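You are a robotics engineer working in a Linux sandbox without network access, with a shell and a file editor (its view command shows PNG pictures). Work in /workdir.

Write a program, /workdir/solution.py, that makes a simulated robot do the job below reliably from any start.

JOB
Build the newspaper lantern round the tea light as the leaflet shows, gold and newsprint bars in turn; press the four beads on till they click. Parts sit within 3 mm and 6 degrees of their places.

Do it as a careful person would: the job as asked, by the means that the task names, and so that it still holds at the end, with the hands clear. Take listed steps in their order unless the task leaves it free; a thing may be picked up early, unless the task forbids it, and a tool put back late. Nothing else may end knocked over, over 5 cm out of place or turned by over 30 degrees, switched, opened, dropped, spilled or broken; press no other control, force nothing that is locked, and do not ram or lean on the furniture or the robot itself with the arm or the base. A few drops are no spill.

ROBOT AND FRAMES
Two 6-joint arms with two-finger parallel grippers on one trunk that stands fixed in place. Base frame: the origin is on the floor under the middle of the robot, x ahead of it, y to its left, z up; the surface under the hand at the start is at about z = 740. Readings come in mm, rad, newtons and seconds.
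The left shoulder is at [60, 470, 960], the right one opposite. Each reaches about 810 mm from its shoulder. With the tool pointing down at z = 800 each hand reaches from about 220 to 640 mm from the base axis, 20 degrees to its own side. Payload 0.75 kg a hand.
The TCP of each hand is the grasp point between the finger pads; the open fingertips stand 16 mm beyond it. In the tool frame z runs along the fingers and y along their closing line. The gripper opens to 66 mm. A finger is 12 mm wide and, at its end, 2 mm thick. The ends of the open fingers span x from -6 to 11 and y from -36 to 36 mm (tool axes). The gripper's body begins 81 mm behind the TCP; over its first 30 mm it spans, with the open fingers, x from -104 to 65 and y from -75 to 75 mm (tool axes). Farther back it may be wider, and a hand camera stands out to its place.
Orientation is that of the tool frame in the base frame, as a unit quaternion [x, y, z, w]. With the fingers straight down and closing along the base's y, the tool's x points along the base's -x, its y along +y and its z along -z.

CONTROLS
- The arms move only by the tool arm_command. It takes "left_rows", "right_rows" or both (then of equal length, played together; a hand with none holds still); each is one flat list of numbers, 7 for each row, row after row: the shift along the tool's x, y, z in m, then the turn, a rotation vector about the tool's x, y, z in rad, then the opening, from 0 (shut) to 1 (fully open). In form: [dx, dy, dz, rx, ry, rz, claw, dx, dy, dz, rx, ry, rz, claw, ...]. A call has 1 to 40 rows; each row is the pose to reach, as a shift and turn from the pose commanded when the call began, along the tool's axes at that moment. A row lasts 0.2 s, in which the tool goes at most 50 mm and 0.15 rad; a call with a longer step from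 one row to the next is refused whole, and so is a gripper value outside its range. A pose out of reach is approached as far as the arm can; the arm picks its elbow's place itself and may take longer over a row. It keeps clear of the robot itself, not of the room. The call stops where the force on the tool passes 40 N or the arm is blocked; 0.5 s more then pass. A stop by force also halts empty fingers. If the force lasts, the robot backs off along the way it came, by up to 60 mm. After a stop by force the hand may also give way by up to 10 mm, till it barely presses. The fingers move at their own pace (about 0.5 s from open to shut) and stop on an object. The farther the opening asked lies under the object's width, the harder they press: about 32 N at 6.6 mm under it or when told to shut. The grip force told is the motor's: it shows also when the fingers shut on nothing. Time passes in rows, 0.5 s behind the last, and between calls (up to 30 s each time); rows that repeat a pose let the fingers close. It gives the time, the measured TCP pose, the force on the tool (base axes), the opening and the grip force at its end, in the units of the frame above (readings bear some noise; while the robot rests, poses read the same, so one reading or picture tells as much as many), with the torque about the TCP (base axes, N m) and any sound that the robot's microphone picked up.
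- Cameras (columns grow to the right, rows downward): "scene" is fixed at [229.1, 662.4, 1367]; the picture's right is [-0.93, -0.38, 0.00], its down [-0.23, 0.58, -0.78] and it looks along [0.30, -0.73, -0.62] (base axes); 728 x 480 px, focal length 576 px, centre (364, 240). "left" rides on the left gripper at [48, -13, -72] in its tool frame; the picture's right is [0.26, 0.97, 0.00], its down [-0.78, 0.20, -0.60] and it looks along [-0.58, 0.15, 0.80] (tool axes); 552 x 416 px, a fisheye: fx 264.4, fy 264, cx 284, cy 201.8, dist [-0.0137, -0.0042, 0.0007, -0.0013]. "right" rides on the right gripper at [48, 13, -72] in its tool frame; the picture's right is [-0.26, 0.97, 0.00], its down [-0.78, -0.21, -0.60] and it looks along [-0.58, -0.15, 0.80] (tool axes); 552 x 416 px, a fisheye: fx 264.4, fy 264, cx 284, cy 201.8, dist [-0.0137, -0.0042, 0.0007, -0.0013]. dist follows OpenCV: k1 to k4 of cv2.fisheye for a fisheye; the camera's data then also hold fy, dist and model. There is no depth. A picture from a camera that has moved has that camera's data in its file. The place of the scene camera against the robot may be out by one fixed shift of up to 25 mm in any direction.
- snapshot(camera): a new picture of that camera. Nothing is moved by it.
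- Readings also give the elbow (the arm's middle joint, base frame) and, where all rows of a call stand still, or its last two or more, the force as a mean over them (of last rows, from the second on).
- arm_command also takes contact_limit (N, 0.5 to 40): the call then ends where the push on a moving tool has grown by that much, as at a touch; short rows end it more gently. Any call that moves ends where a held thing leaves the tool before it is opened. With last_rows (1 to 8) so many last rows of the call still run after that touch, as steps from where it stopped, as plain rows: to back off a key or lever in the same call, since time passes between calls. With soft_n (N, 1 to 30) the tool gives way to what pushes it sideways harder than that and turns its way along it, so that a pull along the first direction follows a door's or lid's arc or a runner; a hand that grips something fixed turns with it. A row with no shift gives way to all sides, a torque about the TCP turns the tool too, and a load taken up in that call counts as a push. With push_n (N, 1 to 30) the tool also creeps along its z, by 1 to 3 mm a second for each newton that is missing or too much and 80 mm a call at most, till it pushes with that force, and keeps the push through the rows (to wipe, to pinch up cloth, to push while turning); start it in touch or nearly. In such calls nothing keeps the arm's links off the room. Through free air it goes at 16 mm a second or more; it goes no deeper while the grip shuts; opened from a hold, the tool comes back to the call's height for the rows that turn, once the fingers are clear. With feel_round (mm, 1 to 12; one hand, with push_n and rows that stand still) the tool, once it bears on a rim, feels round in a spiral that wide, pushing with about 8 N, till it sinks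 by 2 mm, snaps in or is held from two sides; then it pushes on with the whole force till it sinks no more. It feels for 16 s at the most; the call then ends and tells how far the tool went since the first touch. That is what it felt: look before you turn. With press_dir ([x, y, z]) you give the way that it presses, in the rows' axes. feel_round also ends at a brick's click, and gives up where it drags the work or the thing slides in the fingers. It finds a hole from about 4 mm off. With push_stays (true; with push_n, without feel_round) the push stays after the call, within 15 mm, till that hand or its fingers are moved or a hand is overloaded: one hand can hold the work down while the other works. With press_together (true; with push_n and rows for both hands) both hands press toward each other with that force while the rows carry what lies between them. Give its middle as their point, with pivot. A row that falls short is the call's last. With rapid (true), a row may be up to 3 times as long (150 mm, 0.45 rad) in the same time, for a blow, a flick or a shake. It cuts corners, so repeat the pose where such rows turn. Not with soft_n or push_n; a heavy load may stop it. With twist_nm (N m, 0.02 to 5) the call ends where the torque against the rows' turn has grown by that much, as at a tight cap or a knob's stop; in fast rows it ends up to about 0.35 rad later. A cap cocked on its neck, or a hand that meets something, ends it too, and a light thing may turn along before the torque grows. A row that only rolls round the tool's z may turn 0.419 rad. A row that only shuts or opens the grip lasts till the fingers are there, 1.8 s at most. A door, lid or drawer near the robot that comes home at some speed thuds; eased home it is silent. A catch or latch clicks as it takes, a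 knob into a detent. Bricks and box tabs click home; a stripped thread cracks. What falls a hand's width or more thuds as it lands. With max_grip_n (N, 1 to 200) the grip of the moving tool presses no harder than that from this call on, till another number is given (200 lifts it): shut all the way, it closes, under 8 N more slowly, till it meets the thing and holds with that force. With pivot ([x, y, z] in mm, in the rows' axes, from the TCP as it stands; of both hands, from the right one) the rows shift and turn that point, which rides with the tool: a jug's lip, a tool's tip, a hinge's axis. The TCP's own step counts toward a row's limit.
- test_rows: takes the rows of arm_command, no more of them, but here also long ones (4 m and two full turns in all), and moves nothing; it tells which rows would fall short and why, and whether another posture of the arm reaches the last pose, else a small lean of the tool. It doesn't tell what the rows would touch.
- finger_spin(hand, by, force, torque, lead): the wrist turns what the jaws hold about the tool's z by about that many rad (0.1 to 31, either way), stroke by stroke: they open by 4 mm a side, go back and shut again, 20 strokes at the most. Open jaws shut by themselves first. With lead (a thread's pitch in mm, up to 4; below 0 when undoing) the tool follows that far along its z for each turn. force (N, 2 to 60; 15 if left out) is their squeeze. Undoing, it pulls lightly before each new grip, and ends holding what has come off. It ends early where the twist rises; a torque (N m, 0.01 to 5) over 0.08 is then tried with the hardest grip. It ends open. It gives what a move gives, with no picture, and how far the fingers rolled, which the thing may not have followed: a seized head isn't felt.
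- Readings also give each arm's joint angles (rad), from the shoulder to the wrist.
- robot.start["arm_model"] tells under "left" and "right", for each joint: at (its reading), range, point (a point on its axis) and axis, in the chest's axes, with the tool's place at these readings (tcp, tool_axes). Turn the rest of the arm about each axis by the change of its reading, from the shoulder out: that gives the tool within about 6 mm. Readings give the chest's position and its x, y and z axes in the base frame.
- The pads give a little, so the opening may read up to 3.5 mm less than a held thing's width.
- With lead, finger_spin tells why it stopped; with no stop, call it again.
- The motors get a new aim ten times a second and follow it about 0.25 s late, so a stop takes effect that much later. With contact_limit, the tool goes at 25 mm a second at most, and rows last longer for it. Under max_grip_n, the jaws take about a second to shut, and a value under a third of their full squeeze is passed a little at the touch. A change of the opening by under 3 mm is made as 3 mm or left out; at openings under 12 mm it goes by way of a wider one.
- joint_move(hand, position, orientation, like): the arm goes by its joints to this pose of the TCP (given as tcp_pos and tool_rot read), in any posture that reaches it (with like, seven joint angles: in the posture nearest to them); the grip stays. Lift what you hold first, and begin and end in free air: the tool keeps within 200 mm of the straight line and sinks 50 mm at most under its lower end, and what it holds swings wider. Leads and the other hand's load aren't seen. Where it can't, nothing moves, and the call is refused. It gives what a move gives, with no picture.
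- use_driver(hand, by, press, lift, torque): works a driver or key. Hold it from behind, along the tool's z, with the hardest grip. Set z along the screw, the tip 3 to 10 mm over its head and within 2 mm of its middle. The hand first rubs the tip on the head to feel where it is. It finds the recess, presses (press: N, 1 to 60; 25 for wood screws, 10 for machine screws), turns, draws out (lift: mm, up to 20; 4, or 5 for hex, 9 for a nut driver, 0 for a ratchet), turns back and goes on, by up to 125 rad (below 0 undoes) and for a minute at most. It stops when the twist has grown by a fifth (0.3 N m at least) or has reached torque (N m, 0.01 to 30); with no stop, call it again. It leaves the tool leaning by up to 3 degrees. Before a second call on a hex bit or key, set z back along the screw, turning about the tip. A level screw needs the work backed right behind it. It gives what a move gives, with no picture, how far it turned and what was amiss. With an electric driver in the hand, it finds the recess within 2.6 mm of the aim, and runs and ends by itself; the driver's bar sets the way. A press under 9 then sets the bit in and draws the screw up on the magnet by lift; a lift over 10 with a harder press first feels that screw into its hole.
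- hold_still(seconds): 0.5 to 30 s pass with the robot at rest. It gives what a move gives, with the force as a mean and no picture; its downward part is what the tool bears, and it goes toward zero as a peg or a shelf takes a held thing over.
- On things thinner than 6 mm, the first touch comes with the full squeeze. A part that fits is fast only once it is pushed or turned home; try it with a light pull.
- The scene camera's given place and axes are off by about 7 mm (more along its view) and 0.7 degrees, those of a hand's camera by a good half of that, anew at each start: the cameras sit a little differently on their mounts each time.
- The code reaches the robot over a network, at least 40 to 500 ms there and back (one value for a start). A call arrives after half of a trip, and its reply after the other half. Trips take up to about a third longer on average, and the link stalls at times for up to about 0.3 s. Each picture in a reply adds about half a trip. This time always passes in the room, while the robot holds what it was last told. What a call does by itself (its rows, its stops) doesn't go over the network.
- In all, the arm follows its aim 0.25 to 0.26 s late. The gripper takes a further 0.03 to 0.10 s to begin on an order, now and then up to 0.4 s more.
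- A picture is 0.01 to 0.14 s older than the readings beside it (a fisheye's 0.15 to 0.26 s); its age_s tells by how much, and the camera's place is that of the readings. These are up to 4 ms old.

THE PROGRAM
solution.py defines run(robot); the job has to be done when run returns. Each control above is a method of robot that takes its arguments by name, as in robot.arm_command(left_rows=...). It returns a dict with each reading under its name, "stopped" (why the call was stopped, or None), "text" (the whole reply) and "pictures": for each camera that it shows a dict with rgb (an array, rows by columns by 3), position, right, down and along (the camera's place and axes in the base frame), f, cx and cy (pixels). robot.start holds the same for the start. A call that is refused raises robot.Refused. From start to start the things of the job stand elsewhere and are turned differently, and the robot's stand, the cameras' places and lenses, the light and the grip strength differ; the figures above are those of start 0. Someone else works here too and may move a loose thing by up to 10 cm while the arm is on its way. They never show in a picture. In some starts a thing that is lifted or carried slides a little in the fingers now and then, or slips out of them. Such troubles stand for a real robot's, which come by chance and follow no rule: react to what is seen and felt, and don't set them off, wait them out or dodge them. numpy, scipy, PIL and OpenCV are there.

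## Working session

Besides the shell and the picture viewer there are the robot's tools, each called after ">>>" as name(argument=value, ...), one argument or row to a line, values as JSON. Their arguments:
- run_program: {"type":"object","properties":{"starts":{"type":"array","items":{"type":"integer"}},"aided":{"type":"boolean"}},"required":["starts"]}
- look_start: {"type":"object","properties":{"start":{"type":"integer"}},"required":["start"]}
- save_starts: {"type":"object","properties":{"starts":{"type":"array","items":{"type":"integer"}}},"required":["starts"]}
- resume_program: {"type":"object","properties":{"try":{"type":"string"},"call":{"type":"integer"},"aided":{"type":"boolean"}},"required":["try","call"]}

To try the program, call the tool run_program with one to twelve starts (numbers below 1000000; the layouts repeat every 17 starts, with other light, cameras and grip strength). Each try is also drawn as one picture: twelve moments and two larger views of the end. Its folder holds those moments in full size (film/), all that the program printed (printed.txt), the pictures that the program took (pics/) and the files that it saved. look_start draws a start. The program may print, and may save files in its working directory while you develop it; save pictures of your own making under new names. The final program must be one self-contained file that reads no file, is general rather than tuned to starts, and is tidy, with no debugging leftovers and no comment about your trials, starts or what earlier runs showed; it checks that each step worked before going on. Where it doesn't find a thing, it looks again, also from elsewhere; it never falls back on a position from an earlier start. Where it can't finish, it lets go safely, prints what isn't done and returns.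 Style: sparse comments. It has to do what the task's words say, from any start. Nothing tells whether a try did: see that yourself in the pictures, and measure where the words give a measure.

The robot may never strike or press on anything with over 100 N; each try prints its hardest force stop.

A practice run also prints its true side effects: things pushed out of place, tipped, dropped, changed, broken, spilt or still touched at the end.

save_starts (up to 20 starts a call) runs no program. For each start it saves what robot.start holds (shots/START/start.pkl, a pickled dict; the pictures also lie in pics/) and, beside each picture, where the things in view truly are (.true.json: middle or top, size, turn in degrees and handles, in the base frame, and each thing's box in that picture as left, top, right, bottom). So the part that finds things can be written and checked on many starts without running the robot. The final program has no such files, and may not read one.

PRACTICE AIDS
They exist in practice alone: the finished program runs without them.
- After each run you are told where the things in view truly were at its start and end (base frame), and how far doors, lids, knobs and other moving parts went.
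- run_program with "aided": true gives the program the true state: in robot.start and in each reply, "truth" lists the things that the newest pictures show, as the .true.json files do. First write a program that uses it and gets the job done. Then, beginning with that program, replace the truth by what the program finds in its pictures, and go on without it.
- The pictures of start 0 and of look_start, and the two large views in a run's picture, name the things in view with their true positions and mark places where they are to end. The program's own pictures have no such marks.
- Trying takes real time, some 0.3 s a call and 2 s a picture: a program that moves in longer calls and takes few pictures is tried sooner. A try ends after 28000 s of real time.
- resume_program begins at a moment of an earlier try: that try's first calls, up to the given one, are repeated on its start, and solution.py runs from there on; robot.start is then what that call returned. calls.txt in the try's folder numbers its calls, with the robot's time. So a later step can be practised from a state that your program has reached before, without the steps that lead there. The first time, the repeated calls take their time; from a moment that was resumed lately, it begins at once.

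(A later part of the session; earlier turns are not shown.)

View /workdir/v/m.png

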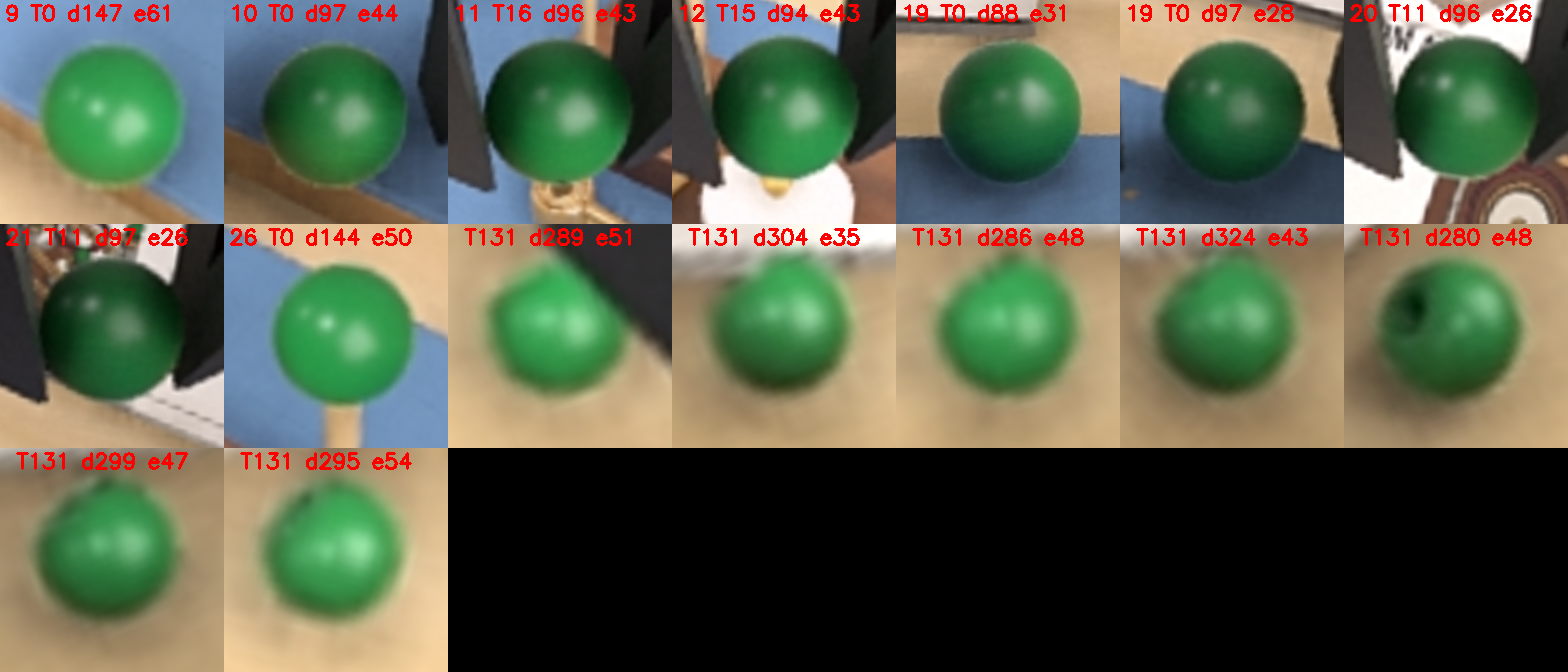

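```bash
cd /workdir && ls && wc -l src/*.py *.py && cat src/a_base.py src/b_solids.py src/c_models.py
```

```text
__pycache__
build.py
dev.py
err.pkl
kin.py
lib.py
mont.py
pics
runs
shots
show.py
solution.py
src
start0
t1.py
t10.py
t2.py
t3.py
t4.py
t5.py
t6.py
t7.py
t8.py
t9.py
v
x_bars.py
x_beads.py
xp.py
   87 src/a_base.py
  127 src/b_solids.py
   53 src/c_models.py
  138 src/d_view.py
  192 src/e_arm.py
    3 build.py
   59 dev.py
   55 kin.py
  597 lib.py
   14 mont.py
   10 show.py
   14 solution.py
   15 t1.py
   15 t10.py
   23 t2.py
   22 t3.py
   50 t4.py
   16 t5.py
   30 t6.py
   20 t7.py
   25 t8.py
   24 t9.py
   35 x_bars.py
   42 x_beads.py
   65 xp.py
 1731 total
"""Builds the newspaper lantern: tea light, four layers of bars, crown, four beads.

The hand cameras do all the seeing: outlines of solid models are fitted to their pictures, which
tells where the parts are and how far each arm truly is from its readings. Units are mm and rad.
"""
import cv2
import numpy as np
from scipy.ndimage import gaussian_filter1d
from scipy.spatial import ConvexHull
from scipy.spatial.transform import Rotation

TAU = 2 * np.pi
UP = np.array([0.0, 0.0, 1.0])


# ---------------------------------------------------------------- rigid motions

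def rot(vector):
    return Rotation.from_rotvec(vector).as_matrix()


def rotvec(matrix):
    return Rotation.from_matrix(matrix[:3, :3]).as_rotvec()


def rx(a):
    c, s = np.cos(a), np.sin(a)
    return np.array([[1, 0, 0], [0, c, -s], [0, s, c]])


def ry(a):
    c, s = np.cos(a), np.sin(a)
    return np.array([[c, 0, s], [0, 1, 0], [-s, 0, c]])


def rz(a):
    c, s = np.cos(a), np.sin(a)
    return np.array([[c, -s, 0], [s, c, 0], [0, 0, 1]])


def pose(turn=None, place=(0, 0, 0)):
    m = np.eye(4)
    if turn is not None:
        m[:3, :3] = turn
    m[:3, 3] = place
    return m


def shift(x=0.0, y=0.0, z=0.0):
    return pose(None, (x, y, z))


def inv(m):
    return pose(m[:3, :3].T, -m[:3, :3].T @ m[:3, 3])


def carry(m, points):
    return np.asarray(points, float) @ m[:3, :3].T + m[:3, 3]


def twist(m):
    return np.r_[m[:3, 3], rotvec(m)]


def untwist(t):
    return pose(rot(t[3:]), t[:3])


def unit(v):
    v = np.asarray(v, float)
    return v / np.maximum(np.linalg.norm(v, axis=-1, keepdims=True), 1e-12)


def swing(a, b):
    """The least turn that takes direction a to direction b."""
    axis = np.cross(a, b)
    if np.linalg.norm(axis) < 1e-9:
        axis = np.cross(a, np.roll(a, 1) + [0.3, 0, 0])
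    return rot(unit(axis) * np.arccos(np.clip(np.dot(unit(a), unit(b)), -1, 1)))


def yaw_of(m):
    return np.arctan2(m[1, 0], m[0, 0])


def wrap(angle, period=TAU):
    return (angle + period / 2) % period - period / 2


# ---------------------------------------------------------------- solids

class Cylinder:
    def __init__(self, start, end, radius, stuff, rims=True):
        start, end = np.array(start, float), np.array(end, float)
        self.centre, self.axis = (start + end) / 2, unit(end - start)
        self.half, self.radius = np.linalg.norm(end - start) / 2, radius
        self.stuff, self.rims = stuff, rims
        self.bound = np.hypot(self.half, radius)

    def hit(self, origin, rays):
        o = origin - self.centre
        oz, dz = o @ self.axis, rays @ self.axis
        dz = np.where(np.abs(dz) < 1e-9, 1e-9, dz)
        a = np.maximum(1 - dz * dz, 1e-12)
        b = rays @ o - oz * dz
        disc = b * b - a * (o @ o - oz * oz - self.radius ** 2)
        root = np.sqrt(np.maximum(disc, 0))
        t0, t1 = (-self.half - oz) / dz, (self.half - oz) / dz
        near = np.maximum((-b - root) / a, np.minimum(t0, t1))
        far = np.minimum((-b + root) / a, np.maximum(t0, t1))
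        return np.where((disc > 0) & (near < far) & (near > 0), near, np.inf)

    def outline(self, eye, step):
        o = eye - self.centre
        height = o @ self.axis
        flat = o - height * self.axis
        away = np.linalg.norm(flat)
        e1 = unit(flat) if away > 1e-6 else swing(UP, self.axis)[:, 0]
        e2 = np.cross(self.axis, e1)
        cos = min(self.radius / max(away, 1e-6), 1.0)
        points, tangents = [np.zeros((0, 3))], [np.zeros((0, 3))]
        if cos < 1:
            count = max(1, int(2 * self.half * away / (o @ o) / step))
            along = ((np.arange(count) + 0.5) / count * 2 - 1)[:, None] * self.half * self.axis
            for sign in (-1, 1):
                points.append(along + self.radius * (cos * e1 + sign * np.sqrt(1 - cos * cos) * e2))
                tangents.append(np.tile(self.axis, (count, 1)))
        if self.rims:
            count = max(8, int(TAU * self.radius / np.linalg.norm(o) / step))
            angles = (np.arange(count)[:, None] + 0.5) * TAU / count
            for sign in (-1, 1):
                a = angles[(np.cos(angles[:, 0]) > cos) != (sign * height > self.half)]
                points.append(self.radius * (np.cos(a) * e1 + np.sin(a) * e2) + sign * self.half * self.axis)
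                tangents.append(np.cos(a) * e2 - np.sin(a) * e1)
        return np.vstack(points) + self.centre, np.vstack(tangents)


class Ball:
    def __init__(self, centre, radius, stuff):
        self.centre, self.bound, self.stuff = np.array(centre, float), radius, stuff

    def hit(self, origin, rays):
        o = origin - self.centre
        b = rays @ o
        disc = b * b - o @ o + self.bound ** 2
        near = -b - np.sqrt(np.maximum(disc, 0))
        return np.where((disc > 0) & (near > 0), near, np.inf)

    def outline(self, eye, step):
        e1, e2, toward = swing(UP, eye - self.centre).T
        sin = min(self.bound / np.linalg.norm(eye - self.centre), 0.99)
        count = max(12, int(TAU * sin / step))
        a = np.arange(count)[:, None] * TAU / count
        rim = np.sqrt(1 - sin * sin) * (np.cos(a) * e1 + np.sin(a) * e2) + sin * toward
        return self.centre + self.bound * rim, np.cos(a) * e2 - np.sin(a) * e1


class Hull:
    def __init__(self, corners, stuff):
        corners = np.array(corners, float)
        hull = ConvexHull(corners)
        self.centre, self.stuff, self.planes = corners.mean(0), stuff, hull.equations
        self.bound = np.linalg.norm(corners - self.centre, axis=1).max()
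        self.edges = [(i, j, corners[np.delete(face, k)])
                      for i, face in enumerate(hull.simplices)
                      for k, j in enumerate(hull.neighbors[i]) if i < j]

    def hit(self, origin, rays):
        slope = rays @ self.planes[:, :3].T
        slope = np.where(np.abs(slope) < 1e-9, 1e-9, slope)
        t = -(self.planes[:, :3] @ origin + self.planes[:, 3]) / slope
        near, far = np.where(slope < 0, t, -np.inf).max(1), np.where(slope > 0, t, np.inf).min(1)
        return np.where((near < far) & (near > 0), near, np.inf)

    def outline(self, eye, step):
        front = self.planes[:, :3] @ eye + self.planes[:, 3] > 0
        points, tangents = [np.zeros((0, 3))], [np.zeros((0, 3))]
        for i, j, (a, b) in self.edges:
            if front[i] != front[j]:
                share = np.linspace(0, 1, 33)
                rays = unit(a + share[:, None] * (b - a) - eye)
                swept = np.r_[0, np.cumsum(np.linalg.norm(np.diff(rays, axis=0), axis=1))]
                count = int(swept[-1] / step)
                share = np.interp((np.arange(count) + 0.5) / max(count, 1) * swept[-1], swept, share)
                points.append(a + share[:, None] * (b - a))
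                tangents.append(np.tile(unit(b - a), (count, 1)))
        return np.vstack(points), np.vstack(tangents)


def box(xs, ys, zs, stuff):
    return Hull([(x, y, z) for x in xs for y in ys for z in zs], stuff)


def hoop(radius, thickness, z, stuff, count=20):
    a = np.arange(count + 1) * TAU / count
    p = np.c_[radius * np.cos(a), radius * np.sin(a), np.full(count + 1, z)]
    return [Cylinder(p[i], p[i + 1], thickness / 2, stuff, rims=False) for i in range(count)]


def cast(bodies, origin, rays):
    """Depth, stuff and body index of what each ray meets first. A body is (solids, pose)."""
    depth = np.full(len(rays), np.inf)
    stuff, which = np.full(len(rays), UNKNOWN), np.full(len(rays), -1)
    for index, (solids, place) in enumerate(bodies):
        o, d = carry(inv(place), origin), rays @ place[:3, :3]
        for solid in solids:
            to = solid.centre - o
            near = np.flatnonzero(to @ to - np.maximum(d @ to, 0) ** 2 < solid.bound ** 2)
            if len(near):
                t = solid.hit(o, d[near])
                first = t < depth[near]
                near = near[first]
                depth[near], stuff[near], which[near] = t[first], solid.stuff, index
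    return depth, stuff, which


# ---------------------------------------------------------------- the things

BLUE, TABLE, BROWN, DOWEL, GOLD, NEWS, RED, GREEN, WHITE, BLACK, UNKNOWN = range(11)
# Looks of each stuff against the blue board: log(R/G), log(B/G), log(G).
LOOKS = np.array([(0, 0, 0), (0.36, -0.44, 0.27), (0.59, -0.5, -0.37), (0.4, -0.48, -0.04),
                  (0.41, -0.52, -0.15), (0.25, -0.23, 0.06), (0.8, -0.04, -0.7), (-0.58, -0.68, -0.2),
                  (0.23, -0.22, 0.37), (0.28, -0.24, -1.12), (0.33, -0.38, 0.2)])

BOARD_THICK = 12.0
FOOT_HALF, FOOT_TOP = 60.0, 18.0
SPAN, POST_RADIUS, POST_TOP = 42.0, 2.5, 91.0
EYE_RADIUS, BAR_HEIGHT, BAR_WIDTH = 10.0, 14.0, 7.0
POSTS = np.array([(x, y) for x in (-SPAN, SPAN) for y in (-SPAN, SPAN)])

# The site frame lies on the board's top under the middle of the foot, x along the board's short side.
TABLE_TOP = [box((-400, 500), (-700, 700), (-40, -BOARD_THICK), TABLE)]
BOARD = [box((-160, 120), (-280, 280), (-0.5, 0), BLUE)]
FOOT = ([box((-FOOT_HALF, FOOT_HALF), (-FOOT_HALF, FOOT_HALF), (0, FOOT_TOP), BROWN)]
        + [Cylinder((x, y, FOOT_TOP), (x, y, POST_TOP - POST_RADIUS), POST_RADIUS, DOWEL, rims=False) for x, y in POSTS]
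        + [Ball((x, y, POST_TOP - POST_RADIUS), POST_RADIUS, DOWEL) for x, y in POSTS]
        + hoop(23, 4.5, FOOT_TOP + 2, GOLD))
PEGS = [Cylinder((*p, 0), (*p, 10), 3.3, DOWEL) for a in (-64, 64) for b in (-35, 35) for p in ((a, b), (b, a))]


def bar(stuff):
    return ([Cylinder((x, 0, -BAR_HEIGHT / 2), (x, 0, BAR_HEIGHT / 2), EYE_RADIUS, stuff) for x in (-SPAN, SPAN)]
            + [Cylinder((-33, 0, z), (33, 0, z), BAR_WIDTH / 2, stuff, rims=False) for z in (-3.5, 3.5)])


SHAPES = {
    'gold': bar(GOLD),
    'newsprint': bar(NEWS),
    'crown': ([Cylinder((x, y, -4), (x, y, 4), EYE_RADIUS, GOLD) for x, y in POSTS]
              + [Cylinder((*p * 0.58, 0), (*p * 0.85, 0), 3, GOLD, rims=False) for p in POSTS]
              + hoop(32.5, 4, -2, RED) + hoop(32.5, 4, 2, RED)),
    'light': [Cylinder((0, 0, 0), (0, 0, 18), 19, WHITE), Cylinder((0, 0, 18), (0, 0, 34), 3, GOLD, rims=False)],
    'bead': [Ball((0, 0, 0), 9, GREEN)],
}


def finger(side, sections):
    return Hull([(x, side * y, z) for z, xs, ys in sections for x in xs for y in ys], BLACK)


FINGER_END = [(16, (-0.4, 9.4), (0, 0.8)), (-30, (-16.4, 19.1), (4.3, 20.1))]
FINGER_ROOT = [(-30.5, (-17, 18), (4.4, 20)), (-46, (-22, 30), (5, 24)), (-56, (-24, 32), (5, 24)), (-80, (-20, 22), (5, 24))]
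FINGERS = {side: [finger(side, FINGER_END), finger(side, FINGER_ROOT)] for side in (-1, 1)}


def finger_bodies(tool, width):
    return [(FINGERS[side], tool @ shift(y=side * width / 2)) for side in (-1, 1)]
```

```bash
cd /workdir && cat src/d_view.py src/e_arm.py
```

```text
# ---------------------------------------------------------------- pictures

class View:
    """A fisheye picture with the camera's pose in the site frame."""

    def __init__(self, picture, camera):
        self.camera = camera
        self.focal = np.array([picture['f'], picture.get('fy', picture['f'])], float)
        self.centre = np.array([picture['cx'], picture['cy']], float)
        self.dist = np.array(picture['dist'], float)
        self.rgb = np.asarray(picture['rgb'], np.float32)
        logs = np.log(cv2.GaussianBlur(self.rgb, (0, 0), 0.6) + 4)
        self.looks = np.dstack([logs[..., 0] - logs[..., 1], logs[..., 2] - logs[..., 1], logs[..., 1]])
        lit = self.looks[::3, ::3][self.looks[::3, ::3, 2] > 4.2]
        blueness = lit[:, 1] - lit[:, 0]
        self.blue = np.median(lit[blueness > np.percentile(blueness, 97) - 0.12], 0)
        red, blue, level = (self.blue + LOOKS).T
        self.colours = np.exp(level[:, None] + np.c_[red, 0 * red, blue])

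    def pixels(self, rays):
        d = rays @ self.camera[:3, :3]
        r = np.maximum(np.hypot(d[..., 0], d[..., 1]), 1e-9)
        angle = np.arctan2(r, d[..., 2])
        bent = angle * np.polyval(np.r_[self.dist[::-1], 1], np.minimum(angle, 1.4) ** 2)
        return self.centre + self.focal * d[..., :2] * (bent / r)[..., None]

    def project(self, points):
        return self.pixels(np.asarray(points, float) - self.camera[:3, 3])

    def shows(self, pixels, margin=2):
        size = np.array(self.rgb.shape[1::-1])
        return (np.all((pixels > margin) & (pixels < size - 1 - margin), -1)
                & (np.linalg.norm(pixels - self.centre, axis=-1) < 0.98 * self.focal[0] - margin))

    @staticmethod
    def sample(image, pixels):
        grid = np.ascontiguousarray(pixels, np.float32)
        return cv2.remap(image, grid, None, cv2.INTER_LINEAR, borderMode=cv2.BORDER_REPLICATE)


class Edges:
    """The outline points of a body that a view should show, and how well each offset across them fits."""

    CHROMA = np.array([1.0, 1.0, 0.35])
    STEP = 0.5

    def __init__(self, view, solids, place, others, reach, spacing=4.0):
        eye, focal = view.camera[:3, 3], view.focal[0]
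        local = carry(inv(place), eye)
        points, outs, inner = [], [], []
        for solid in solids:
            p, tangent = solid.outline(local, spacing / focal)
            out = unit(np.cross(p - local, tangent))
            points.append(p)
            outs.append(out * np.sign(np.sum(out * (p - solid.centre), 1))[:, None])
            inner.append(np.full(len(p), solid.stuff))
        points, outs, inner = carry(place, np.vstack(points)), np.vstack(outs) @ place[:3, :3].T, np.hstack(inner)
        keep = view.shows(view.project(points), 4)
        points, outs, inner = points[keep], outs[keep], inner[keep]
        far, rays = np.linalg.norm(points - eye, axis=1), unit(points - eye)
        sides = np.cross(rays, outs)
        probes = [(1, 0), (3, 0), (-1.5, 0), (1.5, 2.5), (1.5, -2.5)]
        probes = unit(np.vstack([rays + (a * outs + b * sides) / focal for a, b in probes]))
        depth, stuff, which = (a.reshape(5, -1) for a in cast([(solids, place)] + others, eye, probes))
        outer = stuff[0]
        contrast = (LOOKS[outer] - LOOKS[inner]) * self.CHROMA
        keep = (np.all((depth[[0, 1, 3, 4]] > far - 1) | (stuff[[0, 1, 3, 4]] == TABLE), 0) & (stuff[1] == outer)
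                & (which[2] == 0) & (stuff[2] == inner) & (np.linalg.norm(contrast, axis=1) > 0.13))
        self.points, self.outs, self.inner, self.outer = points[keep], outs[keep], inner[keep], outer[keep]
        self.scale, contrast = focal / far[keep], contrast[keep]
        self.offsets = np.arange(-reach - 4, reach + 4.1, self.STEP)
        self.score = np.zeros((keep.sum(), len(self.offsets)))
        if not keep.any():
            return
        lines = rays[keep, None] + outs[keep, None] * self.offsets[:, None] / focal
        grids = [view.pixels(lines + k * sides[keep, None] / focal) for k in (-1.3, 0, 1.3)]
        looks = sum(view.sample(view.looks, grid) for grid in grids) / 3 * self.CHROMA
        size = np.linalg.norm(contrast, axis=1)[:, None]
        slope = gaussian_filter1d(np.einsum('nsc,nc->ns', looks, contrast), 2, 1, order=1) / size ** 2
        self.score = np.clip(slope * 7.5, 0, 1.3) * view.shows(grids[1])
        # For the exact place, a mix of the channels that is blind to the shading of the inner stuff.
        inside, outside = view.colours[self.inner], view.colours[self.outer]
        blind = outside - unit(inside) * np.sum(outside * unit(inside), 1)[:, None]
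        distinct = np.linalg.norm(blind, axis=1) > 0.07 * np.linalg.norm(outside, axis=1)
        mix = np.where((distinct & (self.inner != BLACK))[:, None], blind, outside - inside)
        profile = np.einsum('nsc,nc->ns', sum(view.sample(view.rgb, grid) for grid in grids), mix)
        self.sharp = np.maximum(gaussian_filter1d(profile, 2, 1, order=1), 0)
        self.trust = np.minimum(size[:, 0] / 0.45, 1) ** 2

    def peaks(self, expected, width):
        """The best edge near each expected offset, and its strength."""
        rows = np.arange(len(self.score))
        top = np.zeros_like(self.score)
        top[:, 1:-1] = self.score[:, 1:-1] * ((self.score[:, 1:-1] >= self.score[:, :-2])
                                              & (self.score[:, 1:-1] >= self.score[:, 2:]))
        k = np.argmax(np.minimum(top, 0.8) * np.exp(-0.5 * ((self.offsets - expected[:, None]) / (2 * width)) ** 2), 1)
        strength = np.minimum(top[rows, k], 0.8) / 0.8
        near = np.exp(-0.5 * ((np.arange(len(self.offsets)) - k[:, None]) / 4.0) ** 2)
        k = np.clip(np.argmax(self.sharp * near * (self.score > 0.1), 1), 1, len(self.offsets) - 2)
        a, b, c = (self.sharp[rows, k + i] for i in (-1, 0, 1))
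        fine = np.clip((a - c) / np.minimum(2 * (a - 2 * b + c), -1e-6), -1, 1)
        return self.offsets[k] + self.STEP * fine, strength


class Fit:
    """A body's pose fitted to views. Its spread holds for shifts and turns of a frame (hinge) fixed in the body."""

    def __init__(self, sights, guess, spread, reaches=(10, 4), prior=None, hinge=np.eye(4)):
        prior = guess if prior is None else prior
        self.spread = np.diag(np.square(spread)) if np.ndim(spread) == 1 else spread
        stiffness = np.linalg.inv(self.spread)
        self.place, self.cover, self.count = guess, 0.0, 0
        for reach in reaches:
            self.edges = [Edges(view, solids, self.place, others, reach) for view, solids, others in sights]
            edges = [e for e in self.edges if len(e.points)]
            if not edges:
                self.cover, self.count = 0.0, 0
                return
            back = inv(self.place @ hinge)
            points = carry(back, np.vstack([e.points for e in edges]))
            outs = np.vstack([e.outs for e in edges]) @ back[:3, :3].T
            slopes = np.c_[outs, np.cross(points, outs)] * np.hstack([e.scale for e in edges])[:, None]
            trust = np.hstack([e.trust for e in edges])
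            cuts = np.cumsum([len(e.points) for e in edges])[:-1]
            pull, move = twist(back @ prior @ hinge), np.zeros(6)
            for width in np.geomspace(reach * 0.6, max(0.7, reach / 8), 7):
                expected = slopes @ move
                found, strength = np.hstack([e.peaks(x, width) for e, x in zip(edges, np.split(expected, cuts))])
                weight = trust * strength ** 2 / (1 + ((found - expected) / width) ** 2) ** 2 / (1 + width ** 2)
                normal = slopes.T @ (slopes * weight[:, None]) + stiffness
                move = np.linalg.solve(normal, slopes.T @ (weight * found) + stiffness @ pull)
            self.place = self.place @ hinge @ untwist(move) @ inv(hinge)
            self.misses = found - slopes @ move
            self.good = (np.abs(self.misses) < 1.5) & (strength > 0.4)
            self.count, self.spread = int(self.good.sum()), np.linalg.inv(normal)
            self.cover = float(trust @ self.good / trust.sum())


# ---------------------------------------------------------------- arms

UPPER_ARM, ELBOW_BEND, FOREARM, HAND = 305.85, 0.196, 300.0, 199.7
LOWEST = np.array([-2.9, -1.7, 0.5, -2.9, 0.2, -2.9])
HIGHEST = np.array([2.9, 1.15, 2.9, 2.9, 2.1, 2.9])
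DOWN = ry(np.pi)
GAPE = 66.0
# How far the command must lead each joint against friction and sag: when it falls and when it rises.
LEADS = np.array([[-2.5, -54, -13, -2, -3, -2], [2.5, -6, -1, 2, 3, 2]]) / 1000


def forward(side, q):
    """The tool's pose in the base frame. side is 1 for the left arm and -1 for the right."""
    turret = rz(-side * q[0])
    forearm = turret @ ry(q[1] + q[2])
    tool = forearm @ rz(-side * q[3]) @ ry(q[4]) @ rz(-side * q[5])
    wrist = (60, side * 470, 960) + UPPER_ARM * turret @ ry(q[1] + ELBOW_BEND)[:, 2] + FOREARM * forearm[:, 2]
    return pose(tool, wrist + HAND * tool[:, 2])


def backward(side, tools):
    """Joint angles for one pose or many, elbow up; a pose out of reach gives a straight elbow."""
    x, y, z = np.moveaxis(tools[..., :3, 3] - HAND * tools[..., :3, 2] - (60, side * 470, 960), -1, 0)
    heading, out = np.arctan2(y, x), np.hypot(x, y)
    bend = np.arccos(np.clip((out ** 2 + z ** 2 - UPPER_ARM ** 2 - FOREARM ** 2) / (2 * UPPER_ARM * FOREARM), -1, 1))
    lean = np.arctan2(out, z) - np.arctan2(FOREARM * np.sin(bend), UPPER_ARM + FOREARM * np.cos(bend))
    ch, sh, c, s = (a[..., None] for a in (np.cos(heading), np.sin(heading), np.cos(lean + bend), np.sin(lean + bend)))
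    ahead = ch * tools[..., 0, :3] + sh * tools[..., 1, :3]
    across = ch * tools[..., 1, :3] - sh * tools[..., 0, :3]
    under, along = c * ahead - s * tools[..., 2, :3], s * ahead + c * tools[..., 2, :3]
    return np.stack([-side * heading, lean - ELBOW_BEND, bend + ELBOW_BEND,
                     -side * np.arctan2(across[..., 2], under[..., 2]), np.arccos(np.clip(along[..., 2], -1, 1)),
                     -side * np.arctan2(along[..., 1], -along[..., 0])], -1)


def slopes_of(function, values):
    """How a pose changes, in its own frame, with each of the values it depends on."""
    back = inv(function(values))
    return np.array([twist(back @ function(values + step)) for step in np.eye(len(values)) * 1e-5]).T / 1e-5


def between(a, b, share):
    return pose(a[:3, :3] @ rot(share * rotvec(inv(a) @ b)), a[:3, 3] + share * (b[:3, 3] - a[:3, 3]))


class Gauge:
    """Kalman filter for an arm's errors: its stand, joint zeros, tool, and a rest that fades as the arm moves."""

    REST = np.square([1.0, 1.0, 1.0, 0.005, 0.005, 0.005])

    def __init__(self, side, site):
        self.side, self.site, self.anchor = side, site, np.zeros(6)
        self.errors = np.zeros(24)
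        self.spread = np.diag(np.r_[np.square([12, 12, 8, 0.01, 0.01, 0.03, 0.02, 0.02, 0.03, 0.05, 0.05, 0.05,
                                               1.5, 1.5, 1.5, 0.008, 0.008, 0.008]), self.REST])

    def fade(self, q):
        return np.exp(-np.linalg.norm((q - self.anchor) * [2, 2, 2, 1, 1, 0.7]))

    def tool(self, q, errors=None):
        """The true tool pose in the site frame at these joint readings."""
        e = self.errors if errors is None else errors
        return (untwist(e[:6]) @ inv(self.site) @ forward(self.side, q + e[6:12])
                @ untwist(e[12:18] + self.fade(q) * e[18:]))

    def joints(self, tools, rest=0.0):
        e = self.errors
        return backward(self.side, self.site @ inv(untwist(e[:6])) @ tools @ inv(untwist(e[12:18] + rest * e[18:]))) - e[6:12]

    def exact_joints(self, tool):
        return self.joints(tool, self.fade(self.joints(tool)))

    def doubt(self, q):
        """Moves the filter to these readings and gives the spread of the tool's pose there."""
        keep = np.r_[np.ones(18), np.full(6, self.fade(q))]
        self.errors, self.anchor = self.errors * keep, q
        self.spread = self.spread * np.outer(keep, keep) + np.diag(np.r_[np.zeros(18), self.REST * (1.03 - keep[-1] ** 2)])
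        slopes = slopes_of(lambda e: self.tool(q, e), self.errors)
        return slopes @ self.spread @ slopes.T

    def learn(self, q, tool, spread):
        """Takes in the pose and spread that a picture gave, starting from doubt(q)."""
        slopes = slopes_of(lambda e: self.tool(q, e), self.errors)
        before = slopes @ self.spread @ slopes.T
        gain = self.spread @ slopes.T @ np.linalg.inv(before)
        for _ in range(3):
            self.errors = self.errors + gain @ twist(inv(self.tool(q)) @ tool)
        self.spread = self.spread - gain @ (before - spread) @ gain.T


class Hand:
    """An arm with its gripper and camera. Poses are true ones, in the site frame."""

    def __init__(self, robot, name):
        self.robot, self.name, self.side = robot, name, 1 if name == 'left' else -1
        self.gauge, self.opening = Gauge(self.side, pose()), GAPE
        self.read(robot.start)
        self.mount = self.told_mount = inv(forward(self.side, self.q)) @ camera_of(robot.start['pictures'][name])
        self.aim, self.trim, self.synced = self.q, np.zeros(6), False

    def read(self, reply):
        self.reply, self.stopped, self.width = reply, reply['stopped'], reply[self.name + '_width']
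        told = pose(Rotation.from_quat(reply[self.name + '_tool_rot']).as_matrix(), reply[self.name + '_tcp_pos'])
        q = np.delete(reply[self.name + '_joint angles'], 2)
        weights = np.array([0.01, 0.01, 0.01, 1, 1, 1])
        slopes = slopes_of(lambda j: forward(self.side, j), q) * weights[:, None]
        rest = twist(inv(forward(self.side, q)) @ told) * weights
        self.q = q + np.linalg.solve(slopes.T @ slopes + np.eye(6), slopes.T @ rest)

    @property
    def tool(self):
        return self.gauge.tool(self.q)

    def snapshot(self):
        picture = self.robot.snapshot(camera=self.name)['pictures'][self.name]
        self.q = backward(self.side, camera_of(picture) @ inv(self.told_mount))
        return picture

    def sync(self, q):
        """Goes to joint readings by an absolute move, after which the commanded pose is known."""
        goal = forward(self.side, q)
        self.read(self.robot.joint_move(hand=self.name, position=goal[:3, 3].tolist(),
                                        orientation=Rotation.from_matrix(goal[:3, :3]).as_quat().tolist(),
                                        like=np.insert(q, 2, 0).tolist()))
        self.aim, self.synced = q, not self.stopped

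    def send(self, aims, **options):
        """Plays commanded joint angles as rows; False if the robot stopped on the way."""
        goals, last = [], forward(self.side, self.aim)
        for aim in aims:
            goal = forward(self.side, aim)
            step = twist(inv(last) @ goal)
            count = int(max(np.linalg.norm(step[:3]) / 48, np.linalg.norm(step[3:]) / 0.145)) + 1
            goals += [between(last, goal, (i + 1) / count) for i in range(count)]
            last = goal
        for first in range(0, len(goals), 40):
            back, batch = inv(forward(self.side, self.aim)), goals[first:first + 40]
            rows = [np.r_[twist(back @ goal) / [1000, 1000, 1000, 1, 1, 1], self.opening / GAPE] for goal in batch]
            self.read(self.robot.arm_command(**{self.name + '_rows': np.ravel(rows).tolist()}, **options))
            self.aim = backward(self.side, batch[-1])
            if self.stopped:
                self.aim, self.synced = self.q + LEADS.mean(0), False
                return False
        return True

    def follow(self, path, **options):
        """Takes the joint readings along a path, leading each joint by its friction."""
        aims, last, aim = [], self.q, self.aim
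        for q in path:
            moving = np.abs(q - last) > 0.001
            aim = np.where(moving, q + self.trim + np.where(q > last, LEADS[1], LEADS[0]), aim)
            last = np.where(moving, q, last)
            aims.append(aim)
        return self.send(aims, **options)

    def straight(self, start, goal, step):
        move = twist(inv(start) @ goal)
        count = int(max(np.linalg.norm(move[:3]), 300 * np.linalg.norm(move[3:])) / step) + 1
        return [self.gauge.exact_joints(between(start, goal, (i + 1) / count)) for i in range(count)]

    def line(self, goal, step=30.0, **options):
        return self.follow(self.straight(self.tool, goal, step), **options)

    def settle(self, goal, point, within=0.6, tries=4, up=UP):
        """Comes down to a pose, again and again if need be, each joint always from the same side."""
        self.trim = np.zeros(6)
        for attempt in range(tries):
            q, above = self.gauge.exact_joints(goal), shift(*9 * up) @ goal
            away = self.gauge.exact_joints(above) - q
            away = np.where(away < 0, -1, 1) * np.maximum(np.abs(away), [0.004, 0.012, 0.01, 0.008, 0.008, 0.008])
            away[1] = -abs(away[1])
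            path = self.straight(self.tool, above, 15)[:-1] + [q + away * s for s in (1, 1, 0.75, 0.5, 0.25, 0)]
            if not self.follow(path):
                return False
            miss = carry(self.tool, point) - carry(goal, point)
            print('    settle', miss, ((self.q - q) * 1000).round(1), np.sign(-away))
            self.trim += np.clip(q - self.q, -0.015, 0.015) * (0.9 if attempt == 0 else 0.5)
            if np.hypot(*miss[:2]) < within and abs(miss[2]) < 2.5:
                return True
        return False

    def grip(self, opening, **options):
        self.opening = float(np.clip(opening, 0, GAPE))
        rows = [0.0] * 6 + [self.opening / GAPE]
        self.read(self.robot.arm_command(**{self.name + '_rows': rows}, **options))


def camera_of(picture):
    axes = Rotation.from_matrix(np.c_[picture['right'], picture['down'], picture['along']]).as_matrix()
    return pose(axes, picture['position'])
```

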